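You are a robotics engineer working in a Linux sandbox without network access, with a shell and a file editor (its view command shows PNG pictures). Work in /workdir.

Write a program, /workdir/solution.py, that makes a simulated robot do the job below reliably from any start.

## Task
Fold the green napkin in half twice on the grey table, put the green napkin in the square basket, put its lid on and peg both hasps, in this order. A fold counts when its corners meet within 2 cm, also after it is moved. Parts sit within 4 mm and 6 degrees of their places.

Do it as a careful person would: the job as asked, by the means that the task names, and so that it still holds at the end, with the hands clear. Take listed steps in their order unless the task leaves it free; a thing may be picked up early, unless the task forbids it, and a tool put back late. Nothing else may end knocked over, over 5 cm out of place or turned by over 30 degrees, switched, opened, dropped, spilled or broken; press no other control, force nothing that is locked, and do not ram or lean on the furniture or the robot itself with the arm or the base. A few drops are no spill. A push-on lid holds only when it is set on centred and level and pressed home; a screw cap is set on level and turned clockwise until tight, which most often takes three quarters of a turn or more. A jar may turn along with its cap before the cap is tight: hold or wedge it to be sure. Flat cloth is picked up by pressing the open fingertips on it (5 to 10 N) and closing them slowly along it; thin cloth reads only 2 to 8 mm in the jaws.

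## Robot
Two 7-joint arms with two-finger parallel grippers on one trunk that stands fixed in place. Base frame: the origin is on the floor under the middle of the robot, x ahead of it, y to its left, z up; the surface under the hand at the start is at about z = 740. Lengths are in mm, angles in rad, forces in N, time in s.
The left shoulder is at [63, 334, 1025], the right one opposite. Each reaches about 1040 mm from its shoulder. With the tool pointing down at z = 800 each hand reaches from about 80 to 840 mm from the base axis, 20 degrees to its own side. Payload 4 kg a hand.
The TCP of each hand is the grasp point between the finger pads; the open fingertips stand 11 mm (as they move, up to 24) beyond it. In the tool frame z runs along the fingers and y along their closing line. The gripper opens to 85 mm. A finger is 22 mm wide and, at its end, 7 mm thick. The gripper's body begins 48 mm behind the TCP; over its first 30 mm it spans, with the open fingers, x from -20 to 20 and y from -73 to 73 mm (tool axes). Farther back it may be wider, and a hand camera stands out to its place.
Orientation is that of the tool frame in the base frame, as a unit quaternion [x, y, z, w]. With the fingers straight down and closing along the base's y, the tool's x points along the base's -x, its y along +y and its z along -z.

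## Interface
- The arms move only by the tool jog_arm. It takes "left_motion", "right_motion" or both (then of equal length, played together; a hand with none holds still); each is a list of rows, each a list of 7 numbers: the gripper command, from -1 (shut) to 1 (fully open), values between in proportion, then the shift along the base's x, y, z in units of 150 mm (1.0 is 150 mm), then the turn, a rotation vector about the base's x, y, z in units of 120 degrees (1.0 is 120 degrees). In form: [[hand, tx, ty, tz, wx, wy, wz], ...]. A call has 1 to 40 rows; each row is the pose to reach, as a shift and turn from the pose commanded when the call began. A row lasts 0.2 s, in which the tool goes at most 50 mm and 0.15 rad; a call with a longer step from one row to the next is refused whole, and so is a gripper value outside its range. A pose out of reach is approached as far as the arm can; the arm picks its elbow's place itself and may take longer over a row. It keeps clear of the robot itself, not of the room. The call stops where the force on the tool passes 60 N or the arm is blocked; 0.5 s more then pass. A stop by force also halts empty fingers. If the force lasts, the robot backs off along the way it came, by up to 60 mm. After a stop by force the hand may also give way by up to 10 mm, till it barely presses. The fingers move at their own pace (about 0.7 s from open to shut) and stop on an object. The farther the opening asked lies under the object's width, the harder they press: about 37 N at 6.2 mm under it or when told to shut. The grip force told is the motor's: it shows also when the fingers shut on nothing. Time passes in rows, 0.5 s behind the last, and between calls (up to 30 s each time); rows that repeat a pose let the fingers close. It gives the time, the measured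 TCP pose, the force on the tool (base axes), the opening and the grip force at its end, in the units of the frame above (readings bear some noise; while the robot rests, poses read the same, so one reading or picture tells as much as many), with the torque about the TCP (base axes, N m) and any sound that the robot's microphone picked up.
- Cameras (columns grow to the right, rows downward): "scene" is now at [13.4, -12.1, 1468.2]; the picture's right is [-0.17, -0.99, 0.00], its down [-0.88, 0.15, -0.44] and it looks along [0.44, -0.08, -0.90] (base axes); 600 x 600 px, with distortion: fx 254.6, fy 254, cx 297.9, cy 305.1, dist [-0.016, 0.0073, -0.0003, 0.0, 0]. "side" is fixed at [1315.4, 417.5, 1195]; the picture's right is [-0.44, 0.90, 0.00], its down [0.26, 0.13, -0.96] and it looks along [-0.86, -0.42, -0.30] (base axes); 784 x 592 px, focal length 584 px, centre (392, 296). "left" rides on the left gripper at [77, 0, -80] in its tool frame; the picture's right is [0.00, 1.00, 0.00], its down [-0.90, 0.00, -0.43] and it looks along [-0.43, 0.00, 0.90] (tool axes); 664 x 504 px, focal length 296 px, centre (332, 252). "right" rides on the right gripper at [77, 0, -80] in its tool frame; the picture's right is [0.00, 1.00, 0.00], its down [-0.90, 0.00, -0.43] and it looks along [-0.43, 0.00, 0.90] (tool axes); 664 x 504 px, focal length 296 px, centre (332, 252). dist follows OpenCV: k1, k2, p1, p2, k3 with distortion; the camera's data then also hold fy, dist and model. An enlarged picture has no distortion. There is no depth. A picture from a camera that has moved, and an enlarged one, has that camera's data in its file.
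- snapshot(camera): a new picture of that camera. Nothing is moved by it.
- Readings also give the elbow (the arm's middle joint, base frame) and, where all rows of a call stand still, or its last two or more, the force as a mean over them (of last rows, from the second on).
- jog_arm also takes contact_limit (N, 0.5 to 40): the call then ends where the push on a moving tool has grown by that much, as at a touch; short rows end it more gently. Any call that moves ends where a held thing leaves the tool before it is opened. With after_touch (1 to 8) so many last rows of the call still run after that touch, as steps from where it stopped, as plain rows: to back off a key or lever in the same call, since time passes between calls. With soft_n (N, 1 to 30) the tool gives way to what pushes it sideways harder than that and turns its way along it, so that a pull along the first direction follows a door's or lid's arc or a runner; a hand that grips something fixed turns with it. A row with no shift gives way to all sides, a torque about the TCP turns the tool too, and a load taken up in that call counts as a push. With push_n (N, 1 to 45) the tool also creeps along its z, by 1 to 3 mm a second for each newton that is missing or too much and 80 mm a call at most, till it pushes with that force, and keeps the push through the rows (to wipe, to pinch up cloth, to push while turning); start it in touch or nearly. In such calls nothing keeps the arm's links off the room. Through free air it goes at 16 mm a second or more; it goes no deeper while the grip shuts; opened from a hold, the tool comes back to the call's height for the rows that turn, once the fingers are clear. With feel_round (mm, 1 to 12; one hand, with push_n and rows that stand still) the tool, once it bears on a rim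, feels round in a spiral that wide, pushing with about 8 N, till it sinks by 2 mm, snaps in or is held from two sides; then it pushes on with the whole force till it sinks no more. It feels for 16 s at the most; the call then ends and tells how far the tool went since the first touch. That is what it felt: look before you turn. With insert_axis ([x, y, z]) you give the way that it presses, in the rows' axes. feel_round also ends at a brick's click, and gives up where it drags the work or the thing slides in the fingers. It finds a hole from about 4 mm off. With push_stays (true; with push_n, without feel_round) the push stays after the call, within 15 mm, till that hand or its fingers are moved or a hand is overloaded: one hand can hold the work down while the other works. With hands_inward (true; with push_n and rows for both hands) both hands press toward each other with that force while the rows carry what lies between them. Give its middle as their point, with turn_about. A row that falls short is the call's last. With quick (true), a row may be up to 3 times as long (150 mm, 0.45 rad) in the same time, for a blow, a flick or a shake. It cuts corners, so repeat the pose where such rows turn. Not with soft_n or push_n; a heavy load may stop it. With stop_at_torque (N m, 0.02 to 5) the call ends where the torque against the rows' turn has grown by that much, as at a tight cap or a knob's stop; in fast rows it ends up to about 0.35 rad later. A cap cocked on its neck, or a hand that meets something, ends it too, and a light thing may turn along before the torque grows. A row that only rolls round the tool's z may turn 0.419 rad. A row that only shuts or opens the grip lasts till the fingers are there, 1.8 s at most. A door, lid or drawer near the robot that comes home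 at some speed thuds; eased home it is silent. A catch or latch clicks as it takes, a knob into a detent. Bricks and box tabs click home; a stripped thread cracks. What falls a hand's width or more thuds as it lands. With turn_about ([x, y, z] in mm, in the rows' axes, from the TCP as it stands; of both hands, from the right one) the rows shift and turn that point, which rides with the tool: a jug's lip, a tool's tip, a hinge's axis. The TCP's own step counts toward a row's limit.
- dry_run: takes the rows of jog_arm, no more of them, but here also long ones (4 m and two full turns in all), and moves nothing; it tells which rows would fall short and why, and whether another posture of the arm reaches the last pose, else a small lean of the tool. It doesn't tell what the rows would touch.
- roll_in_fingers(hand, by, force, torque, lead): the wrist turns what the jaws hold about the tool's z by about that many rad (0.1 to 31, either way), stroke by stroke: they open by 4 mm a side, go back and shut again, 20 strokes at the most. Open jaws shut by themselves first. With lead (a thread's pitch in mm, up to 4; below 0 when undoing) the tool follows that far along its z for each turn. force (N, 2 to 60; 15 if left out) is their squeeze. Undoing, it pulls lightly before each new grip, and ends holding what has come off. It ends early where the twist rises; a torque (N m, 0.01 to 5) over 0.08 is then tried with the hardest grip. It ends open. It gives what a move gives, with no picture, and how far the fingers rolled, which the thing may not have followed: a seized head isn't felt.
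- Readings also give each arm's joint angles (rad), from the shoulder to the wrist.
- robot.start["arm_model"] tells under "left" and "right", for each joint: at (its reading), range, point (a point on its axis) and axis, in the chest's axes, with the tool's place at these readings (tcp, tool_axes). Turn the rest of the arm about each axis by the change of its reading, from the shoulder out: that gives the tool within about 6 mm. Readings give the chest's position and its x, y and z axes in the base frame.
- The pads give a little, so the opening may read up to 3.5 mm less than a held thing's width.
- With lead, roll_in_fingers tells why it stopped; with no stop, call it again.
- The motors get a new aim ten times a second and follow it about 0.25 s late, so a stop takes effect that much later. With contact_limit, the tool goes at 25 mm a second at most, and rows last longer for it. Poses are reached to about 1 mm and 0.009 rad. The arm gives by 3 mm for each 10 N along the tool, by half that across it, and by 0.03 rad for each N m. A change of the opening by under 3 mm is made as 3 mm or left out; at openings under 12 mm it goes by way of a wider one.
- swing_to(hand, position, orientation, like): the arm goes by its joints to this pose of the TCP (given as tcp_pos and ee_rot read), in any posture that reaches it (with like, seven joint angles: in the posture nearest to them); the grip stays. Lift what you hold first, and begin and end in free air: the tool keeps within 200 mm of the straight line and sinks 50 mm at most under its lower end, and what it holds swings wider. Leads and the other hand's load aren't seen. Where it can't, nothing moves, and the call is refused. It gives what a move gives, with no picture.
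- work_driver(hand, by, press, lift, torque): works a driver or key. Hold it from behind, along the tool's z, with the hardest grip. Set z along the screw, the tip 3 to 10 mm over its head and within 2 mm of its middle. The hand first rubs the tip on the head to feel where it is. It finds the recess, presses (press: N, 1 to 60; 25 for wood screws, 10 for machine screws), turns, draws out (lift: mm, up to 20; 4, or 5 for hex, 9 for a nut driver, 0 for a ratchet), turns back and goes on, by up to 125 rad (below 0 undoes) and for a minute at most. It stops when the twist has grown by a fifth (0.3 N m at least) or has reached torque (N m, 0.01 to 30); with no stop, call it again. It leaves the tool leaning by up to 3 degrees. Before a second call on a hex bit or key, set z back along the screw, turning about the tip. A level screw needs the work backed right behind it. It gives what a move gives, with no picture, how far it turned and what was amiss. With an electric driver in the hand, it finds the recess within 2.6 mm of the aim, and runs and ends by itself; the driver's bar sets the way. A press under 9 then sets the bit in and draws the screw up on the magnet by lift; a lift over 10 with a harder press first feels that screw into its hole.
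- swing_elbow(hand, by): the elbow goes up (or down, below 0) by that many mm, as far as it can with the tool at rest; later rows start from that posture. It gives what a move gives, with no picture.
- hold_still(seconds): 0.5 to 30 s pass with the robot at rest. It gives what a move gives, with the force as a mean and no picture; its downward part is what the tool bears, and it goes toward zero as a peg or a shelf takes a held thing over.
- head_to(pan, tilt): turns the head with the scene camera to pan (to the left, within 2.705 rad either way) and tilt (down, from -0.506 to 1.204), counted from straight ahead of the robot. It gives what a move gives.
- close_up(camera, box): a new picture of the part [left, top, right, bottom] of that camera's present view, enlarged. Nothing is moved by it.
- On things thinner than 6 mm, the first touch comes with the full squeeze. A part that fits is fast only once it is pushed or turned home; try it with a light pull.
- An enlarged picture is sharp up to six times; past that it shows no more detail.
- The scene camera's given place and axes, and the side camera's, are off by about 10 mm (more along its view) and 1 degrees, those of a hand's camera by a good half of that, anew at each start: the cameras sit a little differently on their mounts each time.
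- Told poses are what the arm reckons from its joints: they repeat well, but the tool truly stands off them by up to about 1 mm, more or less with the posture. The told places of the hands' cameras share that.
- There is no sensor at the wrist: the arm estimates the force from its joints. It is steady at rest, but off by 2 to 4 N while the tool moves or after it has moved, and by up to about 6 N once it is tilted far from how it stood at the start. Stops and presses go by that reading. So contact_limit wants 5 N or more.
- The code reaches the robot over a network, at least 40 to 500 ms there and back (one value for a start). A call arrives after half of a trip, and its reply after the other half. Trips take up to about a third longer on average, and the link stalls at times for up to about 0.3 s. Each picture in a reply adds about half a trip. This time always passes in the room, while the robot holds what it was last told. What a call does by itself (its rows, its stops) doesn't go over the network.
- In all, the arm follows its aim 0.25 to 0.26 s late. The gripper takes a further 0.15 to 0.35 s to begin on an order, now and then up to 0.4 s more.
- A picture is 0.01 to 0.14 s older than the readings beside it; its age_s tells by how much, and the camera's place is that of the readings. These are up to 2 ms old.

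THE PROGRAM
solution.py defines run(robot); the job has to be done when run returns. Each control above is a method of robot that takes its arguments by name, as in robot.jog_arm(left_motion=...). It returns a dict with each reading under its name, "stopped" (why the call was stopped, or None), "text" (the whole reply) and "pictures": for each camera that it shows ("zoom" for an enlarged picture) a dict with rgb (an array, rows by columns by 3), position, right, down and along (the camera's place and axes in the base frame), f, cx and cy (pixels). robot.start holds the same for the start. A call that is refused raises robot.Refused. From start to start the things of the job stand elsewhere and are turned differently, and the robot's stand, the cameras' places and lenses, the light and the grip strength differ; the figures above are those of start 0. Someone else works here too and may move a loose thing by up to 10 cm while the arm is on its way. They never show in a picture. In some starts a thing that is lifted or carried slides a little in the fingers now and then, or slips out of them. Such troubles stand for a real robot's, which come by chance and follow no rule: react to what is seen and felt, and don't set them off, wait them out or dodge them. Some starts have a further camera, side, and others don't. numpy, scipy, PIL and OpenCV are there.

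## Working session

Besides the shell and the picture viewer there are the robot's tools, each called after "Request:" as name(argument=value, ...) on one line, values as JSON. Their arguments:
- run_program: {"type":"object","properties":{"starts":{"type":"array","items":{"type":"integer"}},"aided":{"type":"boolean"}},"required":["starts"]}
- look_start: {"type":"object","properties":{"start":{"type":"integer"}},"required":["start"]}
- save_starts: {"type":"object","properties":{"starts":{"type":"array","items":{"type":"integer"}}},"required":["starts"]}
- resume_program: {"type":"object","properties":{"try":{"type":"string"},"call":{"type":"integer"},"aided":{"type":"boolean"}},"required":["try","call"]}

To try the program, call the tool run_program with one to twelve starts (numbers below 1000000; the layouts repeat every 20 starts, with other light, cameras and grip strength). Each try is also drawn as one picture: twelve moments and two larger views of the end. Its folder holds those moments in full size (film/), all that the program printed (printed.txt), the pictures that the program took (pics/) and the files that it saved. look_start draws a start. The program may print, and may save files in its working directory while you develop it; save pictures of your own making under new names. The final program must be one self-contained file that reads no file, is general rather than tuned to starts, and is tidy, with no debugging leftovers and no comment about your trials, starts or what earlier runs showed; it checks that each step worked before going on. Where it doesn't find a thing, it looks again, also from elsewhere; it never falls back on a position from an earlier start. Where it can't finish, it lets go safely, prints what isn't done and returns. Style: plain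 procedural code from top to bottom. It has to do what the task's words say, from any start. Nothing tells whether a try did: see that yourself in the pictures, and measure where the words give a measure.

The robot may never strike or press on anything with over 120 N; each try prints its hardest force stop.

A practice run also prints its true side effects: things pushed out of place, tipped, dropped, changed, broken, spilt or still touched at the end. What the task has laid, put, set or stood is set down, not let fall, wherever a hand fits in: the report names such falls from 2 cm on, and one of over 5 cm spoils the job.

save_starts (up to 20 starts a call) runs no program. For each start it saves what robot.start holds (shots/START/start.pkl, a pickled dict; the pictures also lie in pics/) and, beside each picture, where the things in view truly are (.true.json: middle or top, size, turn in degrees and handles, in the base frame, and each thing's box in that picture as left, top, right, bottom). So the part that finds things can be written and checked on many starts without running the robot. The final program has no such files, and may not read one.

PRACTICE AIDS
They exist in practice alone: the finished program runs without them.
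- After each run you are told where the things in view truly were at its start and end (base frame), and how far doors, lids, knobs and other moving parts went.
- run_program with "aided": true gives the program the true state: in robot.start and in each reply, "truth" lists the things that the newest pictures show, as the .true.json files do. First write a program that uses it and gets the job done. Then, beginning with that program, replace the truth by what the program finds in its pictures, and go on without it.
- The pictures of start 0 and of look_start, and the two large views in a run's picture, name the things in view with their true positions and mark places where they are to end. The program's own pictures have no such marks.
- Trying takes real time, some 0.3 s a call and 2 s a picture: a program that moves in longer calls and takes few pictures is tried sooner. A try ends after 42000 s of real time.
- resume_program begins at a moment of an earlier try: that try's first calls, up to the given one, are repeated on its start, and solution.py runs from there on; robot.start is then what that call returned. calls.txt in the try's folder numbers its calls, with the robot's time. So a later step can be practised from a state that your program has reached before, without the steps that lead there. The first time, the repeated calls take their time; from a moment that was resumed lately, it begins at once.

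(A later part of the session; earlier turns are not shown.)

```bash
cd /workdir; cat prog/b_see.py prog/c_things.py
```

```text
# ---------------------------------------------------------------- finding the basket, the lid and the pegs

def is_tan(red, blue):
    return (red > 0.98) & (red < 1.8) & (blue > 0.48) & (blue < 0.85) & (red - blue > 0.2)


def is_brown(red, blue):
    return (red > 1.3) & (red < 1.85) & (red + blue > 2.1)


def plaited_in(pic, guess, top):
    """Fits a plaited square at the level top. Gives its (middle, way to a hasp), its side and the share of its edge seen."""
    red, blue = tints(pic, guess, 320, top)
    tan = cv2.GaussianBlur(is_tan(red, blue).astype(np.float32), (0, 0), 2.5)
    best = -np.inf
    for yaw in np.radians(np.arange(0, 90, 3)):
        inner, edge, outer = (paint((131, 131), [rectangle(65, yaw, side / 3, side / 3)]).astype(np.float32) for side in (190, BASKET, 275))
        scores = cv2.matchTemplate(tan[2::3, 2::3], 2 * edge - inner - outer, cv2.TM_CCORR)
        if scores.max() > best:
            best, fit = scores.max(), [*(3 * np.array(np.unravel_index(scores.argmax(), scores.shape)) + 197), yaw, BASKET]

    def misses(fit):
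        along = np.r_[-110:-25:4, 26:111:4]
        points = np.concatenate([fit[:2] + np.c_[np.full(len(along), fit[3] / 2), along] @ axes_of(fit[2] + k * np.pi / 2) for k in range(4)])
        return map_coordinates(tan, points.T, order=1) - 0.5

    fit = least_squares(misses, fit, loss="cauchy", f_scale=0.15, x_scale=[1, 1, 0.01, 1]).x
    brown = is_brown(red, blue)
    hasps = [(paint(brown.shape, [rectangle(fit[:2], yaw, 2 * HASP + 34, 34)]) & brown).sum() for yaw in (fit[2], fit[2] + np.pi / 2)]
    yaw = nearest(fit[2] + np.argmax(hasps) * np.pi / 2, 0, np.pi)
    return (guess + fit[:2] - 320, yaw), fit[3], np.mean(np.abs(misses(fit)) < 0.25)


def is_red(red, blue):
    return (red > 1.8) & (blue > 0.72)


def middle_of(patch):
    moments = cv2.moments(patch.astype(np.float32))
    return np.array([moments["m10"], moments["m01"]]) / moments["m00"]


def knob_in(pic, guess, z):
    """The middle of the round brown patch that has plaiting all round it, or None."""
    red, blue = tints(pic, guess, 160, z, 0.5)
    for patch in patches(opened(is_brown(red, blue), 8), guess, 0.5):
        if 250 < area(patch) < 1300:
            ring = 2 * (middle_of(patch) + 34 * unit(np.arange(0, 2 * np.pi, 0.2)).T - guess + 160)
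            if map_coordinates(is_tan(red, blue).astype(float), ring.T, order=0).mean() > 0.85:
                return middle_of(patch)
    return None


def pegs_in(pic, centre, half, z):
    """For each red peg, the middle of its head at the level z and the way from there to the end of its shank."""
    red, blue = tints(pic, centre, half, z, 0.5)
    pegs = []
    for patch in patches(opened(is_red(red, blue), 4), centre, 0.5):
        if 250 < area(patch) < 1300:
            points = middle_of(patch) + np.mgrid[-20:20:0.7, -20:20:0.7].reshape(2, -1).T
            depths = np.array([inside(patch, point) for point in points])
            head = points[depths > depths.max() - 1].mean(0)
            reach = length(patch - head)
            pegs.append((head, patch[reach > reach.max() - 2].mean(0) - head))
    return pegs


# ---------------------------------------------------------------- finding the napkin

def cloth_in(pic, centre, half, z):
    """The green checks and the yellow stripes between them in a top view."""
    red, blue = tints(pic, centre, half, z)
    green = opened((red < 0.68) & (blue < 0.93), 1)
    yellow = blue < np.where(red > 1.1, 0.5, 0.68)
    return (green > 0) | (yellow & (cv2.dilate(green, disc(26)) > 0))


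def edge_line(rim, a, b):
    """A point and the direction of the outline's straight edge that runs from near a to near b."""
    along, across = axes_of(heading(b - a))
    near = rim[((rim - a) @ along > 25) & ((rim - b) @ along < -25) & (np.abs((rim - a) @ across) < 25)]
    if len(near) < 20:
        return a, along
    vx, vy, x, y = cv2.fitLine(near.astype(np.float32), cv2.DIST_HUBER, 1, 0.01, 0.01).ravel()
    return np.array([x, y]), np.array([vx, vy])


def crossing(a, b):
    return a[0] + a[1] * np.linalg.lstsq(np.c_[a[1], -b[1]], b[0] - a[0], rcond=None)[0][0]


def corners_of(rim, ahead=0.0):
    """The corners of a four-sided outline, in the order of CORNERS for one who looks along ahead."""
    centre, size, angle = cv2.minAreaRect(rim.astype(np.float32))
    yaw = nearest(np.radians(angle), ahead, np.pi / 2)
    box = rectangle(np.array(centre), yaw, *(size if abs(np.cos(yaw - np.radians(angle))) > 0.5 else size[::-1]))
    edges = [edge_line(rim, box[i - 1], box[i]) for i in range(4)]
    return np.array([crossing(edges[i], edges[(i + 1) % 4]) for i in range(4)])


def lie_of(corners):
    """The way from the near edge to the far one."""
    ahead, left = CORNERS.T @ corners
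    return heading(ahead + (left[1], -left[0]))


def on_pattern(pic, guess, yaw, spot, pattern, z):
    """Finds a spot of the napkin, counted from its middle along yaw and across, by the checks beside it.

    The checks repeat, so the guess must be right within half of their period. Gives the place and their contrast.
    """
    count = 48
    wave = np.exp(2j * np.pi * (np.arange(count) - (count - 1) / 2) / count)
    inset = 34 * spot / (NAPKIN / 2)
    for _ in range(2):
        red = tints(pic, guess - inset @ axes_of(yaw), CHECK * (count - 1) / count / 2, z, CHECK / count, yaw)[0]
        stripes = -np.array([red.mean(1) @ wave, red.mean(0) @ wave]) / count
        green = np.angle(stripes) * CHECK / (2 * np.pi) - inset
        guess = guess + nearest(green + pattern + spot, 0, CHECK) @ axes_of(yaw)
    return guess, np.abs(stripes).min()


# ---------------------------------------------------------------- looking round, and making room

def find_plaited(robot, hand, top):
    """The middle of the outermost plaited thing on this hand's side of the table."""
    for x, y in ((540, 260), (440, 420), (660, 380), (560, 80)):
        centre = np.array([x, SIDE[hand] * y])
        tan = opened(is_tan(*tints(look_down(robot, hand, centre, 1090), centre, 420, top, 2)), 2)
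        found = [middle_of(cv2.convexHull(patch.astype(np.float32))) for patch in patches(tan, centre, 2) if 0.4 < area(patch) / BASKET ** 2 < 2]
        if found:
            return max(found, key=lambda middle: SIDE[hand] * middle[1])
    raise Failed("the lid or the basket is not in sight")


def calibrate(robot):
    """Finds the lid and the basket, and from several views of them how the hand cameras sit on their mounts."""
    for _ in range(3):
        scene.update(lid=(find_plaited(robot, "left", LID_Z), 0), basket=(find_plaited(robot, "right", RIM_Z), 0))
        targets = {"left": (scene["lid"][0], LID_Z), "right": (scene["basket"][0], TABLE_Z + 5)}
        pics = {hand: [] for hand in HANDS}
        for x, y, z, yaw in ((-70, 0, 1030, 0), (0, 70, 960, -1.2), (30, 0, 900, 0), (0, -70, 960, 1.3)):
            move(robot, **{h: [pose(h, at(targets[h][0] + (x, SIDE[h] * y), z), tool(SIDE[h] * yaw))] for h in HANDS})
            for hand in HANDS:
                pics[hand].append(corrected(photo(robot, hand), np.zeros(6)))
        errors = {hand: mount_error(pics[hand], *targets[hand]) for hand in HANDS}
        if all(error is not None for error in errors.values()):
            for hand in HANDS:
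                camera[hand]["error"] = errors[hand]
            return
    raise Failed("the hand cameras' views do not agree")


def locate(robot, hand, name, top, looks=5):
    """Finds the basket or the lid anew from above. Gives the picture if it lies level with its top at that height."""
    guess, yaw = scene[name]
    for look in range(looks):
        pic = look_down(robot, hand, guess, 1075, nearest(yaw, 0, np.pi / 2))
        thing, side, seen = plaited_in(pic, guess, top)
        log('LOCATE', name, top, J(thing[0], 1), '%.1f side %.1f seen %.2f' % (np.degrees(thing[1]), side, seen), truth(name))  #D
        if seen > 0.3:
            guess, yaw = scene[name] = thing
        else:
            guess = scene[name][0] + 130 * unit(2.1 * look)
        if seen > 0.75 and abs(side - BASKET - 2) < 5 and length(guess - pic["position"][:2]) < 50:
            return pic
    return None


def locate_basket(robot):
    pic = locate(robot, "right", "basket", RIM_Z)
    if pic is None:
        raise Failed("the basket is not in sight")
    return pic


def holes():
    centre, yaw = scene["lid"]
    return [centre + side * HASP * unit(yaw) for side in (-1, 1)]


def loose_pegs(robot, count):
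    """Looks round the basket till it has seen so many pegs that are not in a hasp."""
    found = []
    for shift in ((-200, 0), (-200, 200), (-200, -180), (0, 250), (0, 0), (200, 100), (200, -150), (0, -250), (0, 500)):
        centre = scene["basket"][0] + shift
        for head, _ in pegs_in(look_down(robot, "right", centre, 1040), centre, 280, TABLE_Z + 34):
            if all(length(head - other) > 32 for other in found + holes()):
                found.append(head)
        if len(found) >= count:
            log('PEGS', J(found), truth('peg'))  #D
            return found
    raise Failed("a peg is not in sight")


def carry_lid(robot, hand, xy, yaw, top):
    """Takes the lid by its knob and sets it down at xy and yaw with its top at that height. Tells if it came to rest there."""
    centre, turn = scene["lid"][0], nearest(yaw - scene["lid"][1], 0, np.pi)
    facing_first = (bearing(hand, centre) + bearing(hand, xy) - turn) / 2
    knob = knob_in(look_down(robot, hand, centre, 940, facing_first), centre, LID_Z + 22)
    log('KNOB', None if knob is None else J(knob - centre, 1))  #D
    if knob is None or length(knob - centre) > 25:
        scene["lid"] = (centre if knob is None else knob, scene["lid"][1])
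        return False
    knob = centre if length(knob - centre) < 4 else knob
    move(robot, **{hand: [(at(knob, 870), tool(facing_first), 50)]})
    move(robot, contact_limit=6, **{hand: [(at(knob, LID_Z + 14),)]})
    move(robot, **{hand: [(where(hand) + 8 * UP,), (None, None, 0)]})
    taken = where(hand)[2]
    rep('knob', [hand])  #D
    down = False
    if 20 < gap(hand) < 30:
        level = TIP + 5 + top
        high = max(taken, level) + 25
        move(robot, **{hand: [(at(knob, high),), (at(xy, high), tool(facing_first + turn))]})
        down = gap(hand) > 20 and set_down(robot, hand, xy, level)
        if top > LID_Z and gap(hand) > 20 and not down:
            move(robot, **{hand: [(at(where(hand), high),), (at(knob, high), tool(facing_first)), (at(knob, taken + 12),)]})
            set_down(robot, hand, knob, taken)
        scene["lid"] = (where(hand)[:2], scene["lid"][1] + yaw_of(hand) - facing_first)
    move(robot, **{hand: [(None, None, 55), (at(where(hand), 900),)]})
    return down


def set_down(robot, hand, xy, level):
    """Lowers what the hand holds till it bears, and feels it home if that is above the level. Tells if it got there."""
    move(robot, contact_limit=6, **{hand: [(at(xy, level - 8),)]})
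    rep('touch %.1f' % (where(hand)[2] - level), [hand])  #D
    for _ in range(2):
        if where(hand)[2] < level + 2.2 or where(hand)[2] > level + 28 or level < RIM_Z:
            break
        play(robot, {hand: [(where(hand), facing(hand), 0)] * 3}, push_n=9, feel_round=4, insert_axis=[0, 0, -1])
        play(robot, {hand: [(where(hand) + 3 * UP, facing(hand), 0)]})
        move(robot, contact_limit=6, **{hand: [(at(where(hand), level - 8),)]})
        rep('felt %.1f' % (where(hand)[2] - level), [hand])  #D
    return where(hand)[2] < level + 2.2


def shift_lid(robot, hand, xy, yaw, will_do):
    """Moves the lid on the table toward xy and yaw, till its place will do."""
    for _ in range(5):
        if locate(robot, hand, "lid", LID_Z, 3) and will_do(scene["lid"]):
            return
        carry_lid(robot, hand, xy, yaw, LID_Z)
    raise Failed("the lid could not be moved")


def clear_lane(robot):
    """Sets a lane for the napkin beside the basket and the pegs, and moves the lid out of it."""
    locate_basket(robot)
    pegs = np.array(loose_pegs(robot, 2))
    scene["near"] = min(scene.get("near", np.inf), pegs[:, 0].min() - 25)
    scene["lane"] = lane = max(np.vstack(outlines(scene["basket"]))[:, 1].max(), pegs[:, 1].max() + 30) + 215
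    shift_lid(robot, "left", np.array([max(scene["lid"][0][0], 420), lane + 215 + BASKET / 2]), 0,
              lambda lid: np.vstack(outlines(lid))[:, 1].min() > lane + 205)
```

```bash
cd /workdir; cat prog/f_shut.py prog/dbg.py prog/v_a.py prog/x_lib.py prog/x_1.py; cat tools/build.sh tools/xbuild.sh tools/lg.sh tools/new.py tools/ed.py
```

```text
# ---------------------------------------------------------------- the lid and the pegs

def put_lid_on(robot):
    """The left hand brings the lid to where the right one reaches it, and that sets it on the basket."""
    for attempt in range(5):
        clear = np.vstack(outlines(scene["basket"]))[:, 1].max() + 175
        middle = np.array([max(scene["near"] + 170, 450), max(np.clip(scene["lane"] + 20, -50, 185), clear)])
        hand = "left" if scene["lid"][0][1] > middle[1] + 40 else "right"
        step_aside(robot, "right" if hand == "left" else "left")
        shift_lid(robot, hand, middle, scene["basket"][1], lambda lid: length(lid[0] - middle) < 40)
        step_aside(robot, "left")
        locate_basket(robot)
        centre, yaw = scene["basket"]
        if not locate(robot, "right", "lid", LID_Z, 3):
            continue
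        down = carry_lid(robot, "right", centre + min(attempt, 2) * unit(dice.uniform(-np.pi, np.pi)), yaw, SHUT_Z)
        if down and locate(robot, "right", "lid", SHUT_Z, 2):
            if length(scene["lid"][0] - centre) < 8 and abs(nearest(scene["lid"][1] - yaw, 0, np.pi)) < 0.05:
                return
    raise Failed("the lid would not sit on the basket")


def best_turn(point, lean, yaws):
    """Of these yaws the orientation, leaning toward its camera, with which the right hand best reaches a peg's head at point."""
    parts = np.array([[0, 32, 5], [0, -32, 5], [0, 55, -35], [0, -55, -35], [20, 73, -70], [20, -73, -70], [-20, 73, -70], [-20, -73, -70], [105, 0, -85]])
    options = []
    for yaw in yaws:
        rot, twist = tool(yaw, lean * unit(yaw)), abs(nearest(yaw - bearing("right", point), 0, 2 * np.pi))
        room = min(max(-inside(outlines(scene["lid"])[0], part[:2]), 5 * (part[2] - SHUT_Z)) for part in point + rot.apply(parts))
        if twist < 2.5 and room > 4 and all(reaches("right", point + z * UP - 15 * rot.apply(UP), rot) for z in (0, 50)):
            options.append((twist - min(room, 25) / 10, rot))
    return min(options, key=lambda option: option[0])[1] if options else None


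def peg_plan(head, shank, goal):
    """The orientations in which to take a peg and to set it upright at goal; shank is the way a lying peg points, else None."""
    round_about = np.arange(-np.pi, np.pi, 0.15)
    for lean in (0, 0.15, -0.15, 0.3, -0.3, 0.45, -0.45) if shank is None else (-0.85, -0.7, -0.95):
        take = best_turn(head, lean, round_about if shank is None else [shank])
        put = best_turn(goal, lean if shank is None else lean + 1.38, round_about)
        if take is not None and put is not None:
            return take, put
    return None


def take_peg(robot, head, rot, lying):
    """Grips a peg by its head. Gives the TCP's place from the head in the tool's axes, or None."""
    offset = np.array([4, 0, -17] if lying else [0, 0, -15])
    move(robot, right=[pose("right", at(head, 850), rot) + (45,), (head + rot.apply(offset) + 32 * UP, rot)])
    stopped = move(robot, contact_limit=6, right=[(head + rot.apply(offset),)])
    if not stopped or length(where("right") - head - rot.apply(offset)) < 5:
        offset = rot.inv().apply(where("right") - head)
        move(robot, right=[(None, None, 0)])
        rep('peg', ['right'])  #D
        if 19 < gap("right") < 26:
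            return offset
    move(robot, right=[(None, None, 45), (where("right") + 70 * UP,)])
    return None


def carry_peg(robot, goal, rot, offset):
    """Carries the held peg clear of the lid and its knob, and lowers its head to goal. Tells if it got there."""
    above = where("right") + (SHUT_Z + 70 - where("right")[2] + 30) * UP
    aim = goal + rot.apply(offset)
    move(robot, right=[(above,), (at(aim, above[2]), rot), (aim + 33 * UP,)])
    see(robot, 'overhole', 'right')  #D
    return gap("right") > 15 and set_down(robot, "right", aim[:2], aim[2] + 4)


def peg_hasp(robot, hole, spot):
    """Takes the peg that is near spot and puts it in the hole; if it doesn't go in, it is set back on the table.

    A peg that lies so that the hand can't set it upright is only laid down anew, a better way round.
    """
    level = SHUT_Z if inside(outlines(scene["lid"])[0], spot) > 0 else TABLE_Z
    for _ in range(3):
        pic = look_down(robot, "right", spot, level + 190, bearing("right", spot))
        seen = pegs_in(pic, spot, 110, level + 25)
        if not seen:
            return
        spot, shank = min(seen, key=lambda peg: length(peg[0] - spot))
        if length(spot - pic["position"][:2]) < 25:
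            break
    lying = length(shank) > 23
    head = at(spot, level + (11.5 if lying else 32))
    head[:2] = on_plane(pic, project(pic, at(spot, level + 25)[None]), head[2])[0]
    log('PEG', J(head, 1), 'shank', J(shank), 'cam', J(pic['position']), truth('peg'))  #D
    goal, spare = at(hole, SHUT_Z + 9), np.array([max(scene["near"] + 150, 440), scene["basket"][0][1] + 270])
    plan = peg_plan(head, heading(shank) if lying else None, goal)
    if plan is None and lying:
        goal, take = at(spare, TABLE_Z + 11.5), pose("right", head, tool(nearest(heading(shank), bearing("right", head), np.pi)))[1]
        plan = take, Rotation.from_euler("z", bearing("right", spare) - np.pi / 2 - heading(shank)) * take
    if plan is None:
        raise Failed("a peg or its hasp is out of reach")
    offset = take_peg(robot, head, plan[0], lying)
    if offset is None:
        return
    if not carry_peg(robot, goal, plan[1], offset) and gap("right") > 15 and goal[2] > RIM_Z:
        carry_peg(robot, at(spare, TABLE_Z + 32), plan[1], offset)
    move(robot, right=[(None, None, 40), (where("right") - 40 * facing("right").apply(UP) + 30 * UP,)])


def peg_hasps(robot):
    for _ in range(9):
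        pic = locate(robot, "right", "lid", SHUT_Z)
        if pic is None:
            raise Failed("the lid no longer sits on the basket")
        scene["basket"] = scene["lid"]
        heads = [head for head, _ in pegs_in(pic, scene["lid"][0], 200, SHUT_Z + 12)]
        empty = [hole for hole in holes() if all(length(head - hole) > 6 for head in heads)]
        log('EMPTY', J(empty, 1), 'heads', J(heads, 1), truth('peg'))  #D
        if not empty:
            return
        hole = min(empty, key=lambda hole: length(hole - SHOULDER["right"][:2]))
        peg_hasp(robot, hole, min(loose_pegs(robot, 1), key=lambda peg: length(peg - SHOULDER["right"][:2])))
    raise Failed("a peg would not go into its hasp")


def withdraw(robot):
    """Sets down whatever is held, opens the hands and lifts them clear."""
    for hand in HANDS:
        if grip[hand] < 5:
            move(robot, cloth=True, contact_limit=6, **{hand: [(at(where(hand), TABLE_Z + TIP + 2),)]})
            move(robot, **{hand: [(None, None, 45)]})
        move(robot, **{hand: [pose(hand, at(tip_of(hand), max(tip_of(hand)[2], 1000)), facing(hand)) + (max(grip[hand], 45),)]})


def run(robot):
    note(robot.start)
    begin(robot)  #D
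    steps = [("folding the napkin and putting it in the basket", stow_napkin), ("putting the lid on", put_lid_on), ("pegging the hasps", peg_hasps)]
    try:
        for hand in HANDS:
            stand_ready(robot, hand)
        calibrate(robot)
        clear_lane(robot)
        if V.get('nocloth'): steps.pop(0)  #D
        if V.get("nolid"): del steps[1:]  #D
        while steps:
            steps[0][1](robot)
            log('DONE', steps[0][0], 't=%.0f' % now['t'])  #D
            steps.pop(0)
    except (Failed, robot.Refused) as reason:
        print(f"Stopped: {reason}. Not done: {', '.join(name for name, _ in steps)}.")
        log('FAILED', reason)  #D
    withdraw(robot)


import time, pickle
LOG = open('log.txt', 'w'); T0 = time.time(); NPIC = [0]; TAG = ['']; V = {}
def log(*a): print('%4.0f' % now['t'], *a, file=LOG, flush=True)
def J(a, n=0): return str((np.round(np.array(a, float), n) if n else np.round(np.array(a, float)).astype(int)).tolist()).replace(' ', '')
def truth(name):
    T = [t for t in now.get('truth', []) if t['name'] in ('green ' + name, 'plaited ' + name, 'basket ' + name)]
    return 'T ' + ' '.join(J(t['own_corners']) + ' top%d' % (t['top_z'] - 740) if name == 'napkin' else J(t['centre']) + ' %d/%d' % (nearest(t['yaw'] + 90, 0, 180), t['tilt']) for t in T)
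def meet(lie=0):
    T = [t for t in now.get('truth', []) if t['name'] == 'green napkin']
    if not T: return ''
    c = np.array(T[0]['own_corners'], float); d = length(c[:, None] - c).max(); d2 = length(c[:, None, :2] - c[:, :2]).max()
    if 'order' in V: c = c[V['order']]
    return 'MEET %.0f/%.0f D%s CBA ' % (d, d2, J(c[0])) + ' '.join(J([*(axes_of(lie) @ (p - c[0])[:2]), p[2] - c[0][2]]) for p in c[1:])
def set_order(corners):
    T = [t for t in now.get('truth', []) if t['name'] == 'green napkin']
    if T: V['order'] = [int(length(np.array(T[0]['own_corners'])[:, :2] - corners[i]).argmin()) for i in (3, 0, 1, 2)]
def rep(tag, hands=HANDS):
    log(tag, 'wall=%.0f' % (time.time() - T0), ' | '.join('%s %s F%s w%.1f g%.0f q7 %.1f' % (h[0], J(where(h), 1), J(now[h + '_contact_force']), gap(h), now[h + '_grasp_force'], now[h + '_joint angles'][6]) for h in hands))
def keep(pic, hand):
    NPIC[0] += 1; name = 'p%02d_%s_%s' % (NPIC[0], hand, TAG[0] or __import__('sys')._getframe(2).f_code.co_name); TAG[0] = ''
    cv2.imwrite(name + '.jpg', pic['rgb'][..., ::-1], [1, 95])
    pickle.dump((dict(corrected({k: v for k, v in pic.items() if k != 'rgb'}, camera[hand]['error']), white=camera[hand]['white']), dict(now), dict(scene)), open(name + '.pkl', 'wb'))
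def see(robot, tag, hand='right'):
    if 'truth' not in robot.start: return
    TAG[0] = tag; photo(robot, hand); log('##', tag, 'p%d' % NPIC[0], '%.1f/%.1f' % (gap('left'), gap('right')), truth('peg' if 'hole' in tag else 'napkin'))
def short(state, stopped, options):
    for h in state:
        e = length(where(h) - state[h][0]), (facing(h) * state[h][1].inv()).magnitude()
        if not stopped and (e[0] > 9 or e[1] > 0.05) and 'push_n' not in options: log('SHORT', h, np.round(e, 2), J(state[h][0]), now[h + '_joint angles'], __import__('sys')._getframe(2).f_code.co_name)
LAYOUTS = {0: [413, -354, 1079, 376, 18, 1059, 13, -12, 1468], 1: [478, -259, 996, 441, 132, 1071, 14, -8, 1472], 2: [470, -561, 1019, 376, 0, 1042, 3, -18, 1466], 3: [498, -382, 1021, 535, 97, 1003, 27, -9, 1486], 4: [519, -430, 1044, 454, 75, 1024, 10, -3, 1469], 5: [508, -530, 1034, 376, 10, 992, 28, -19, 1490], 6: [480, -518, 1078, 374, 41, 1059, 18, -14, 1477], 7: [492, -569, 1017, 376, -10, 1035, 20, -22, 1481], 8: [461, -473, 1084, 375, 21, 1009, 18, -15, 1477], 9: [420, -345, 1087, 541, 48, 1092, 22, -10, 1481], 10: [500, -373, 1010, 455, 67, 1073, 9, -16, 1470], 11: [472, -270, 1027, 520, 159, 1024, 10, -10, 1470], 12: [496, -223, 1001, 525, 142, 1033, 24, -6, 1482], 13: [472, -344, 1054, 375, 28, 1035, 15, -9, 1474], 14: [469, -370, 1079, 376, 27, 1017, 9, -13, 1470], 15: [434, -327, 1078, 376, 18, 1005, 16, -11, 1475], 16: [490, -236, 993, 502, 209, 1035, 10, -1, 1468], 17: [462, -286, 1014, 436, 146, 1094, 6, -4, 1466], 18: [486, -243, 1025, 436, 145, 1094, 15, -3, 1474], 19: [407, -477, 1099, 543, -27, 1060, 26, -7, 1486], 20: [474, -410, 1015, 458, 44, 1000, 13, -16, 1473], 24: [464, -284, 1082, 457, 56, 1012, 26, -5, 1485], 26: [483, -404, 1053, 375, -28, 1098, 9, -12, 1470], 28: [463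, -423, 1014, 454, 76, 1031, 11, -14, 1471], 29: [466, -281, 1046, 450, 97, 1098, 20, -11, 1478], 30: [481, -356, 1016, 536, 86, 1002, 20, -16, 1478], 32: [526, -263, 992, 437, 143, 1077, 18, -3, 1476], 33: [432, -329, 1053, 374, 42, 1045, 21, -11, 1480], 44: [532, -348, 991, 452, 84, 1062, 22, -6, 1480], 46: [416, -352, 1078, 457, 49, 1002, 12, -16, 1473], 49: [430, -332, 1078, 454, 72, 1047, 18, -8, 1477], 53: [467, -277, 1016, 374, 41, 1016, 35, -10, 1498], 64: [517, -355, 1005, 528, 128, 1005, 26, -6, 1485], 66: [469, -428, 993, 376, 5, 1012, 16, -17, 1476], 69: [472, -413, 1056, 531, 116, 993, 25, -7, 1483], 84: [437, -324, 1082, 539, 74, 1090, 21, -5, 1479], 86: [451, -435, 1067, 542, 40, 1096, 20, -17, 1480], 89: [465, -281, 1070, 374, 35, 1033, 25, -9, 1484]}
def begin(robot):
    v = np.array(list(robot.start['right_tcp_pos']) + list(robot.start['left_tcp_pos']) + list(robot.start['pictures']['scene']['position']))
    k = min(LAYOUTS, key=lambda k: np.abs(v - LAYOUTS[k]).sum())
    V.update(variant(k)); log('layout', k, V)
def turn_out(robot, corner, way):
    hand = "left" if corner[1] > scene["lane"] else "right"
    m = V['fix'][V['fixes'] % len(V['fix'])]; V['fixes'] += 1; log('FIX', m)
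    inward = unit(way); along = nearest(way, bearing(hand, corner), np.pi); cross = nearest(way + np.pi / 2, bearing(hand, corner), np.pi)
    def down(hold, width):
        return carry(robot, [poses_of(hold, z, width=width) for z in (830, 744 - shortening(width))])
    def ear(tag):
        see(robot, 'fix' + tag, hand); rep('EARW ' + tag, [hand])
    if m[0] in ('ridge', 'edge', 'sym'):
        if m[0] == 'ridge': hold = one_hand(hand, corner + m[1] * inward, along)
        if m[0] == 'sym': hold = one_hand(hand, corner + m[1] * inward, cross)
        if m[0] == 'edge':
            a, b = unit(way + np.pi / 4), unit(way - np.pi / 4)
            hold = one_hand(hand, corner + m[1] * a + m[3] * b, nearest(heading(b), bearing(hand, corner), np.pi))
        width = m[2]; down(hold, width)
        stroke(robot, hold, [(0 * UP, w) for w in np.r_[[width] * 4, np.linspace(width, 14, int((width - 14) / 6) + 1), 7, 0, 0, 0]], push_n=9)
        ear('shut'); carry(robot, [poses_of(hold, 785)]); ear('up')
        carry(robot, [poses_of(hold, 745)])
        stroke(robot, hold, [(0 * UP, w) for w in (0, 0, 0, 14, 23, 32, 41, width, width)], push_n=6)
    if m[0] == 'cross':
        pinned = corner + m[1] * inward; hold = one_hand(hand, pinned, cross); wide = m[1]
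        def at_opening(width): return poses_of(hold, TABLE_Z - shortening(width), middle=pinned - width / 2 * inward)[hand][:2]
        first, rot = at_opening(wide)
        move(robot, **{hand: [(first + z * UP, rot, wide) for z in (80, 40, 4)]})
        widths = np.r_[[wide] * 4, np.linspace(wide, 8, int(wide / 4.5)), 4, 0, 0, 0]
        play(robot, {hand: [(at_opening(max(w, 4))[0] - first + where(hand), rot, order) for w, order in zip(widths, np.r_[widths[1:], 0])]}, cloth=True, push_n=8)
        ear('shut')
        stroke(robot, hold, [(at(-inward * d, z), 0) for d, z in ((3, 10), (8, 20))]); ear('up')
        stroke(robot, hold, [(at(-inward * d, z), w) for d, z, w in ((6, -8, 0), (10, -8, 25), (10, -8, 25), (10, -8, 25), (10, -8, 25))])
    if m[0] == 'stretch':
        hold = one_hand(hand, corner + m[1] * inward, cross); down(hold, 14)
        stroke(robot, hold, [(0 * UP, w) for w in (14, 14, 14, 14, 18, 22, 26, 30, 30, 30)], push_n=10); ear('open')
    if m[0] == 'rub':
        hold = one_hand(hand, corner + m[1] * inward, cross); down(hold, 0)
        stroke(robot, hold, [(at(inward * d, 0), 0) for d in (0, 0, 0, 0, 8, 16, 24, 24, 16, 8, 0, 0)], push_n=10); ear('rub')
    stroke(robot, hold, [(z * UP, grip[hand]) for z in (25, 60)]); ear('off')
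    move(robot, **{hand: [pose(hand, at((480, scene["lane"] + SIDE[hand] * 130), 950), tool(yaw_of(hand)))]})

STARTS = [4, 24, 44, 64, 9, 29, 49, 69, 10, 0, 8, 12]
def variant(k):
    i = STARTS.index(k) if k in STARTS else 0
    return dict(fix=[('cross', 37), ('edge', 30, 40, 16), ('ridge', 66, 44), ('rub', 24), ('cross', 50), ('stretch', 22)], fixes=i, limit=380, run=290, lean0=(0.0, 0.3)[i % 2], lean1=0.45, tilt=(0.1, 0.2, 0.35)[i % 3], attempts=1, slack=2, nolid=False,
                nudge=(6, 4)[i // 2 % 2], nyaw=np.pi / 4, path=((44, 180, 812), (44, 130, 820), (44, 80, 820), (44, 20, 810), (32, -35, 795), (-8, -62, 775), (-62, -72, 753)))

def setup(robot):
    note(robot.start)
    V.update(limit=1e9)
    scene.update(lid=(np.array([463.2, 429.5]), 0.008), basket=(np.array([571.7, -274.6]), 1.4566), near=300.0, lane=94.0)
    for h in HANDS: grip[h] = round(gap(h))
    camera['right'].update(error=np.array([5.143, -4.287, -1.762, -0.002, 0.005, -0.002]), white=np.array([0.882, 1, 1.056]))
    camera['left'].update(error=np.array([-0.946, -2.439, -10.099, 0.0, -0.002, -0.002]))
def C3():
    T = [t for t in now.get('truth', []) if t['name'] == 'green napkin']
    if T: V['c'] = np.array(T[0]['own_corners'][3], float)
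    return V['c']
ZOOMS = []
def zoom(robot, cam, tag, mm=55):
    try: pic = note(robot.snapshot(camera=cam))['pictures'][cam]
    except Exception as e: log('nocam', cam); return
    if cam in HANDS: pic = corrected(pic, camera[cam]['error'])
    c = C3(); u, v = project(pic, c); r = mm * pic['f'] / ((c - pic['position']) @ pic['along'])
    try: z = note(robot.close_up(camera=cam, box=[float(u - r), float(v - r), float(u + r), float(v + r)]))['pictures']['zoom']
    except Exception as e: log('nozoom', cam, e); return
    im = np.ascontiguousarray(cv2.resize(z['rgb'], (400, 400), interpolation=cv2.INTER_AREA)); cv2.circle(im, (200, 200), 3, (255, 0, 0), -1)
    cv2.putText(im, '%s %s t%.0f' % (tag, cam, now['t']), (4, 16), 0, 0.55, (255, 0, 0), 2); ZOOMS.append(im)
    ims = ZOOMS + [0 * im] * (-len(ZOOMS) % 4)
    cv2.imwrite('zooms.jpg', np.vstack([np.hstack(ims[i:i + 4]) for i in range(0, len(ims), 4)])[..., ::-1])
    log('Z', tag, cam, J(c), 'tip', J(tip_of('left')), 'w%.1f' % gap('left'))
def direct(robot, hold, width):
    carry(robot, [poses_of(hold, z, width=width) for z in (830, 744 - shortening(width))])
    stroke(robot, hold, [(0 * UP, w) for w in np.r_[[width] * 4, np.linspace(width, 14, int((width - 14) / 6) + 1), 7, 0, 0, 0]], push_n=9)
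    rep('DIRECT', hold['hands'])
def run(robot):
    setup(robot)
    tip = np.array([338., 278.]); way = -np.pi / 4; inward = unit(way)
    hold = one_hand('left', tip + 66 * inward, way)
    direct(robot, hold, 44)
    carry(robot, [poses_of(hold, 800, -0.6 * inward, middle=hold['middle'] - 20 * inward)])
    zoom(robot, 'scene', 'up', 60)
    carry(robot, [poses_of(hold, z, -0.6 * inward, middle=hold['middle'] + s * inward) for s, z in ((-10, 778), (35, 762))], speed=100)
    zoom(robot, 'scene', 'mid', 60)
    carry(robot, [poses_of(hold, z, -0.6 * inward, middle=hold['middle'] + s * inward) for s, z in ((80, 750),)], speed=100)
    zoom(robot, 'scene', 'low', 60)
    set_free(robot, 'left')
    move(robot, left=[pose('left', at((480, 224), 1026), tool(np.pi / 2)) + (50,)])
    zoom(robot, 'left', 'after', 90)
    rep('end')
#!/bin/bash
# build.sh variant-file : development build
cd /workdir/prog; cat a_base.py b_see.py c_things.py d_cloth.py e_fold.py f_shut.py dbg.py $1 > ../solution.py; python -m py_compile ../solution.py
#!/bin/bash
cd /workdir/prog; cat a_base.py b_see.py c_things.py d_cloth.py e_fold.py f_shut.py dbg.py x_lib.py $1 > ../solution.py; python -m py_compile ../solution.py
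#!/bin/bash
# lg.sh run pattern starts... : compact log lines
r=$1; p=$2; shift 2
for s in "$@"; do echo "== $s"; grep -E "$p" runs/${r}_start$s/log.txt | sed -E 's/,74[012]\]/]/g; s/stopped stopped in row [0-9]+ /STOP /; s/; the commanded.*//; s/wall=[0-9]+ //' | cut -c1-${W:-175}; done
import sys; sys.path.insert(0,'/workdir/tools')
from ld import *
log=lambda *a:None
for f in ('a_base','b_see','c_things','d_cloth','e_fold','f_shut'): exec(open(f'/workdir/prog/{f}.py').read())
J=lambda a,n=0:str((np.round(a,n) if n else np.round(a).astype(int)).tolist()).replace(' ','')
def files(run,s,pat): return sorted(glob.glob(f'/workdir/runs/{run}_start{s}/p*{pat}.jpg'),key=lambda f:int(f.split('/')[-1][1:].split('_')[0]))
def grid(ims,cols,out):
    h,w=ims[0].shape[:2]; ims=ims+[np.zeros_like(ims[0])]*(-len(ims)%cols)
    cv2.imwrite(out,np.vstack([np.hstack(ims[i:i+cols]) for i in range(0,len(ims),cols)])[...,::-1])
def label(im,t):
    im=np.ascontiguousarray(im); cv2.putText(im,str(t),(4,16),0,0.55,(255,0,0),2); return im
def surveys(run,s):
    out=[]
    for L in files(run,s,'left_survey'):
        n=int(L.split('/')[-1][1:].split('_')[0]); R=glob.glob(L.rsplit('/',1)[0]+'/p%02d_right_survey.jpg'%(n+1))[0]
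        (a,st),(b,st2)=load(L),load(R); st['truth']=st.get('truth',[])+st2.get('truth',[]); out.append(({'left':a,'right':b},st))
    return out
def mosaic(v,c,half,z=741,step=1.0):
    a,b=top_view(v['left'],c,half,z,step),top_view(v['right'],c,half,z,step); n=a.shape[1]//2; a[:,:n]=b[:,:n]; return np.ascontiguousarray(a[::-1,::-1])
def mark(im,c,half,p,col,step=1.0,t=None):
    uv=(int((c[1]+half-p[1])/step),int((c[0]+half-p[0])/step)); cv2.circle(im,uv,3,col,-1)
    if t is not None: cv2.putText(im,str(t),(uv[0]+4,uv[1]-4),0,0.5,col,2)
def sub(f,a,b,n=1):
    s=open('/workdir/prog/'+f).read(); assert s.count(a)>=1,(f,a); open('/workdir/prog/'+f,'w').write(s.replace(a,b) if n==0 else s.replace(a,b,n))
def between(f,a,b,new):
    s=open('/workdir/prog/'+f).read(); i=s.index(a); j=s.index(b,i) if b else len(s); open('/workdir/prog/'+f,'w').write(s[:i]+new+s[j:])
```

```bash
cd /workdir; W=260 tools/lg.sh 046 "SHAPE|FLAT" 4 9 10 | head -50; cat runs/049_start4/log.txt | cut -c1-200; ls runs/049_start4 runs/048_start4
```

```text
== 4
  61 SHAPE area 0.34 [-143,-90,-131,-119] stray 53 T [[501,0],[434,-81],[612,-126],[640,124]] top69
  88 SHAPE area 0.77 [-4,-60,-5,-86] stray 11 T [[349,241,745],[351,24,760],[644,-14],[686,212]] top36
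 118 SHAPE area 0.99 [-1,2,-5,-1] stray 3 T [[336,-69],[686,-73],[686,282],[350,261]] top9
 118 FLAT missing [1,1,2,14,-1,1,5,-1] sides [349,349,351,345] skew 2 [[687,281],[687,-69],[336,-68],[338,278]] [15,15]
 132 SHAPE area 0.99 [1,-1,-7,4] stray 3 T [[332,-66],[677,-63],[676,291],[335,268]] top14
 132 FLAT missing [1,1,5,18,-1,-1,3,0] sides [349,349,349,351] skew -0 [[676,289],[678,-59],[329,-63],[326,288]] [15,15]
 164 SHAPE area 0.97 [-12,1,-5,1] stray 4 T [[323,-63],[671,-42],[647,312],[330,271]] top15
 164 FLAT missing [2,1,3,18,-1,-1,7,-1] sides [341,349,349,349] skew 6 [[648,310],[671,-38],[323,-62],[307,287]] [15,15]
 187 SHAPE area 0.95 [-19,2,4,-16] stray 4 T [[307,-45],[660,-34],[631,322],[329,276]] top19
 187 FLAT missing [3,0,2,16,0,0,2,-2] sides [328,350,352,335] skew 10 [[635,318],[660,-31],[308,-44],[307,291]] [15,15]
 197 SHAPE area 0.95 [-18,2,4,-16] stray 4 T [[307,-45],[660,-34],[631,322],[328,276]] top19
 197 FLAT missing [3,0,1,14,0,0,1,-2] sides [327,350,352,335] skew 11 [[634,318],[660,-31],[308,-44],[308,291]] [15,15]
 212 SHAPE area 0.98 [-7,-2,0,0] stray 3 T [[308,-48],[660,-34],[635,321],[323,276]] top13
 212 FLAT missing [2,0,2,26,0,0,2,-1] sides [340,350,352,347] skew 0 [[637,319],[660,-31],[308,-46],[297,300]] [15,15]
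 223 SHAPE area 0.98 [-7,-2,0,-1] stray 2 T [[308,-48],[660,-34],[635,321],[320,278]] top11
 223 FLAT missing [2,0,1,22,0,0,2,-1] sides [340,350,352,346] skew 1 [[637,318],[660,-31],[308,-46],[297,300]] [15,15]
 237 SHAPE area 0.97 [5,-15,-10,2] stray 2 T [[305,-44],[649,-28],[634,323],[308,288]] top17
 237 FLAT missing [1,1,5,23,-1,0,4,4] sides [350,346,348,352] skew -3 [[635,321],[650,-24],[302,-41],[286,310]] [15,15]
 263 SHAPE area 0.90 [-23,-29,3,-18] stray 4 T [[268,-20],[622,-11],[600,324],[297,303]] top19
 290 SHAPE area 1.00 [1,1,-1,-1] stray 2 T [[360,-48],[716,-59],[726,294],[390,282]] top9
 290 FLAT missing [1,0,1,16,0,1,0,-1] sides [349,351,352,348] skew 3 [[726,293],[713,-58],[362,-46],[376,302]] [15,15]
 313 SHAPE area 0.94 [-23,6,3,-19] stray 8 T [[346,-23,743],[702,-42],[702,314],[399,290]] top23
 313 FLAT missing [2,0,1,18,1,0,1,-3] sides [321,352,351,334] skew 13 [[703,311],[699,-41],[349,-22],[382,310]] [15,15]
 324 SHAPE area 0.95 [-23,6,3,-18] stray 10 T [[346,-23,743],[702,-42],[703,314],[398,292]] top24
 324 FLAT missing [3,0,2,15,2,0,0,-1] sides [321,353,351,335] skew 15 [[704,311],[699,-42],[349,-23],[383,310]] [15,15]
 373 SHAPE area 0.93 [-20,3,3,-27] stray 9 T [[346,-23,743],[702,-43],[705,312],[412,290]] top23
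== 9
  48 SHAPE area 0.30 [-130,-117,-123,-106] stray 82 T [[525,31],[459,-59,749],[600,-146],[663,107]] top61
  80 SHAPE area 0.73 [-12,-10,20,-214] stray 71 T [[331,170,745],[388,-8],[707,-125,748],[654,188]] top27
 120 SHAPE area 0.97 [-12,0,-5,-2] stray 4 T [[362,-114,743],[714,-104],[703,252],[369,217]] top13
 120 FLAT missing [0,0,2,16,1,2,6,0] sides [350,351,350,346] skew 2 [[700,251],[713,-100],[364,-112],[351,234]] [15,15]
 136 SHAPE area 0.98 [-1,-2,-8,-1] stray 7 T [[358,-110],[705,-96],[695,258],[365,216]] top15
 136 FLAT missing [0,0,4,25,1,2,3,0] sides [350,349,349,350] skew 2 [[692,257],[705,-92],[356,-107],[342,243]] [15,15]
 148 SHAPE area 0.98 [-1,-2,-8,-1] stray 3 T [[358,-110],[705,-96],[695,258],[364,218]] top11
 148 FLAT missing [0,0,4,21,1,2,4,0] sides [350,350,349,350] skew 2 [[692,257],[705,-92],[356,-107],[342,243]] [15,15]
 165 SHAPE area 0.98 [-1,-2,-7,-1] stray 3 T [[347,-101],[695,-87],[685,268],[353,229]] top13
 165 FLAT missing [-1,0,4,23,1,1,3,0] sides [350,350,349,351] skew 0 [[681,267],[695,-82],[346,-97],[331,254]] [15,15]
 197 SHAPE area 0.95 [-21,-3,-7,0] stray 4 T [[343,-101,743],[691,-69],[658,285],[344,232]] top19
 197 FLAT missing [0,0,3,21,1,1,8,-1] sides [342,350,348,347] skew 6 [[655,283],[690,-65],[344,-99],[315,246]] [15,15]
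 228 SHAPE area 0.99 [-5,-1,-3,1] stray 2 T [[356,-107,744],[711,-104],[711,241,744],[375,227]] top8
 228 FLAT missing [1,1,2,15,4,1,1,0] sides [348,349,352,350] skew -0 [[707,244],[709,-104],[357,-105],[359,245]] [15,15]
 254 SHAPE area 0.94 [-21,8,3,-28] stray 4 T [[337,-80,744],[692,-90],[686,263],[358,213]] top18
 283 SHAPE area 0.97 [-17,2,-2,0] stray 2 T [[356,-118,745],[711,-124],[705,223],[379,210]] top14
 283 FLAT missing [10,2,2,17,6,1,0,-1] sides [343,350,352,348] skew -1 [[711,226],[709,-124],[358,-116],[368,231]] [15,15]
 296 SHAPE area 0.97 [-18,2,-2,-1] stray 3 T [[356,-118,745],[711,-124],[705,223],[385,212]] top14
 296 FLAT missing [9,2,2,15,6,1,1,0] sides [343,350,352,346] skew -0 [[711,226],[709,-124],[358,-116],[368,230]] [15,15]
 313 SHAPE area 0.99 [-2,2,-4,1] stray 3 T [[353,-114,743],[705,-121],[710,228],[380,215]] top14
 313 FLAT missing [3,1,3,23,2,0,1,0] sides [349,351,351,351] skew -1 [[709,232],[703,-120],[353,-111],[360,239]] [15,15]
 325 SHAPE area 0.99 [-2,2,-4,1] stray 2 T [[353,-114,743],[705,-121],[710,228],[378,218]] top8
 127 DIRECT wall=34 l [385.8,231.2,765.1] F[1,2,9] w1.6 g27 q7 0.3
 128 Z up scene [340,268,783] tip [369,246,796] w1.6
 130 Z mid scene [373,230,750] tip [410,206,761] w1.6
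 132 Z low scene [400,203,741] tip [441,175,752] w1.6
 140 Z after left [408,212,741] tip [480,224,1026] w49.7
 140 end wall=99 l [480.3,224.2,1050.5] F[0,0,0] w49.7 g0 q7 -1.7 | r [480.2,-36.2,1050.9] F[-2,1,1] w50.4 g0 q7 -2.0
runs/048_start4:
calls.txt
film
film.png
log.txt
pics
printed.txt
solution.py
zooms.jpg

runs/049_start4:
calls.txt
film
film.png
log.txt
pics
printed.txt
solution.py
zooms.jpg
```

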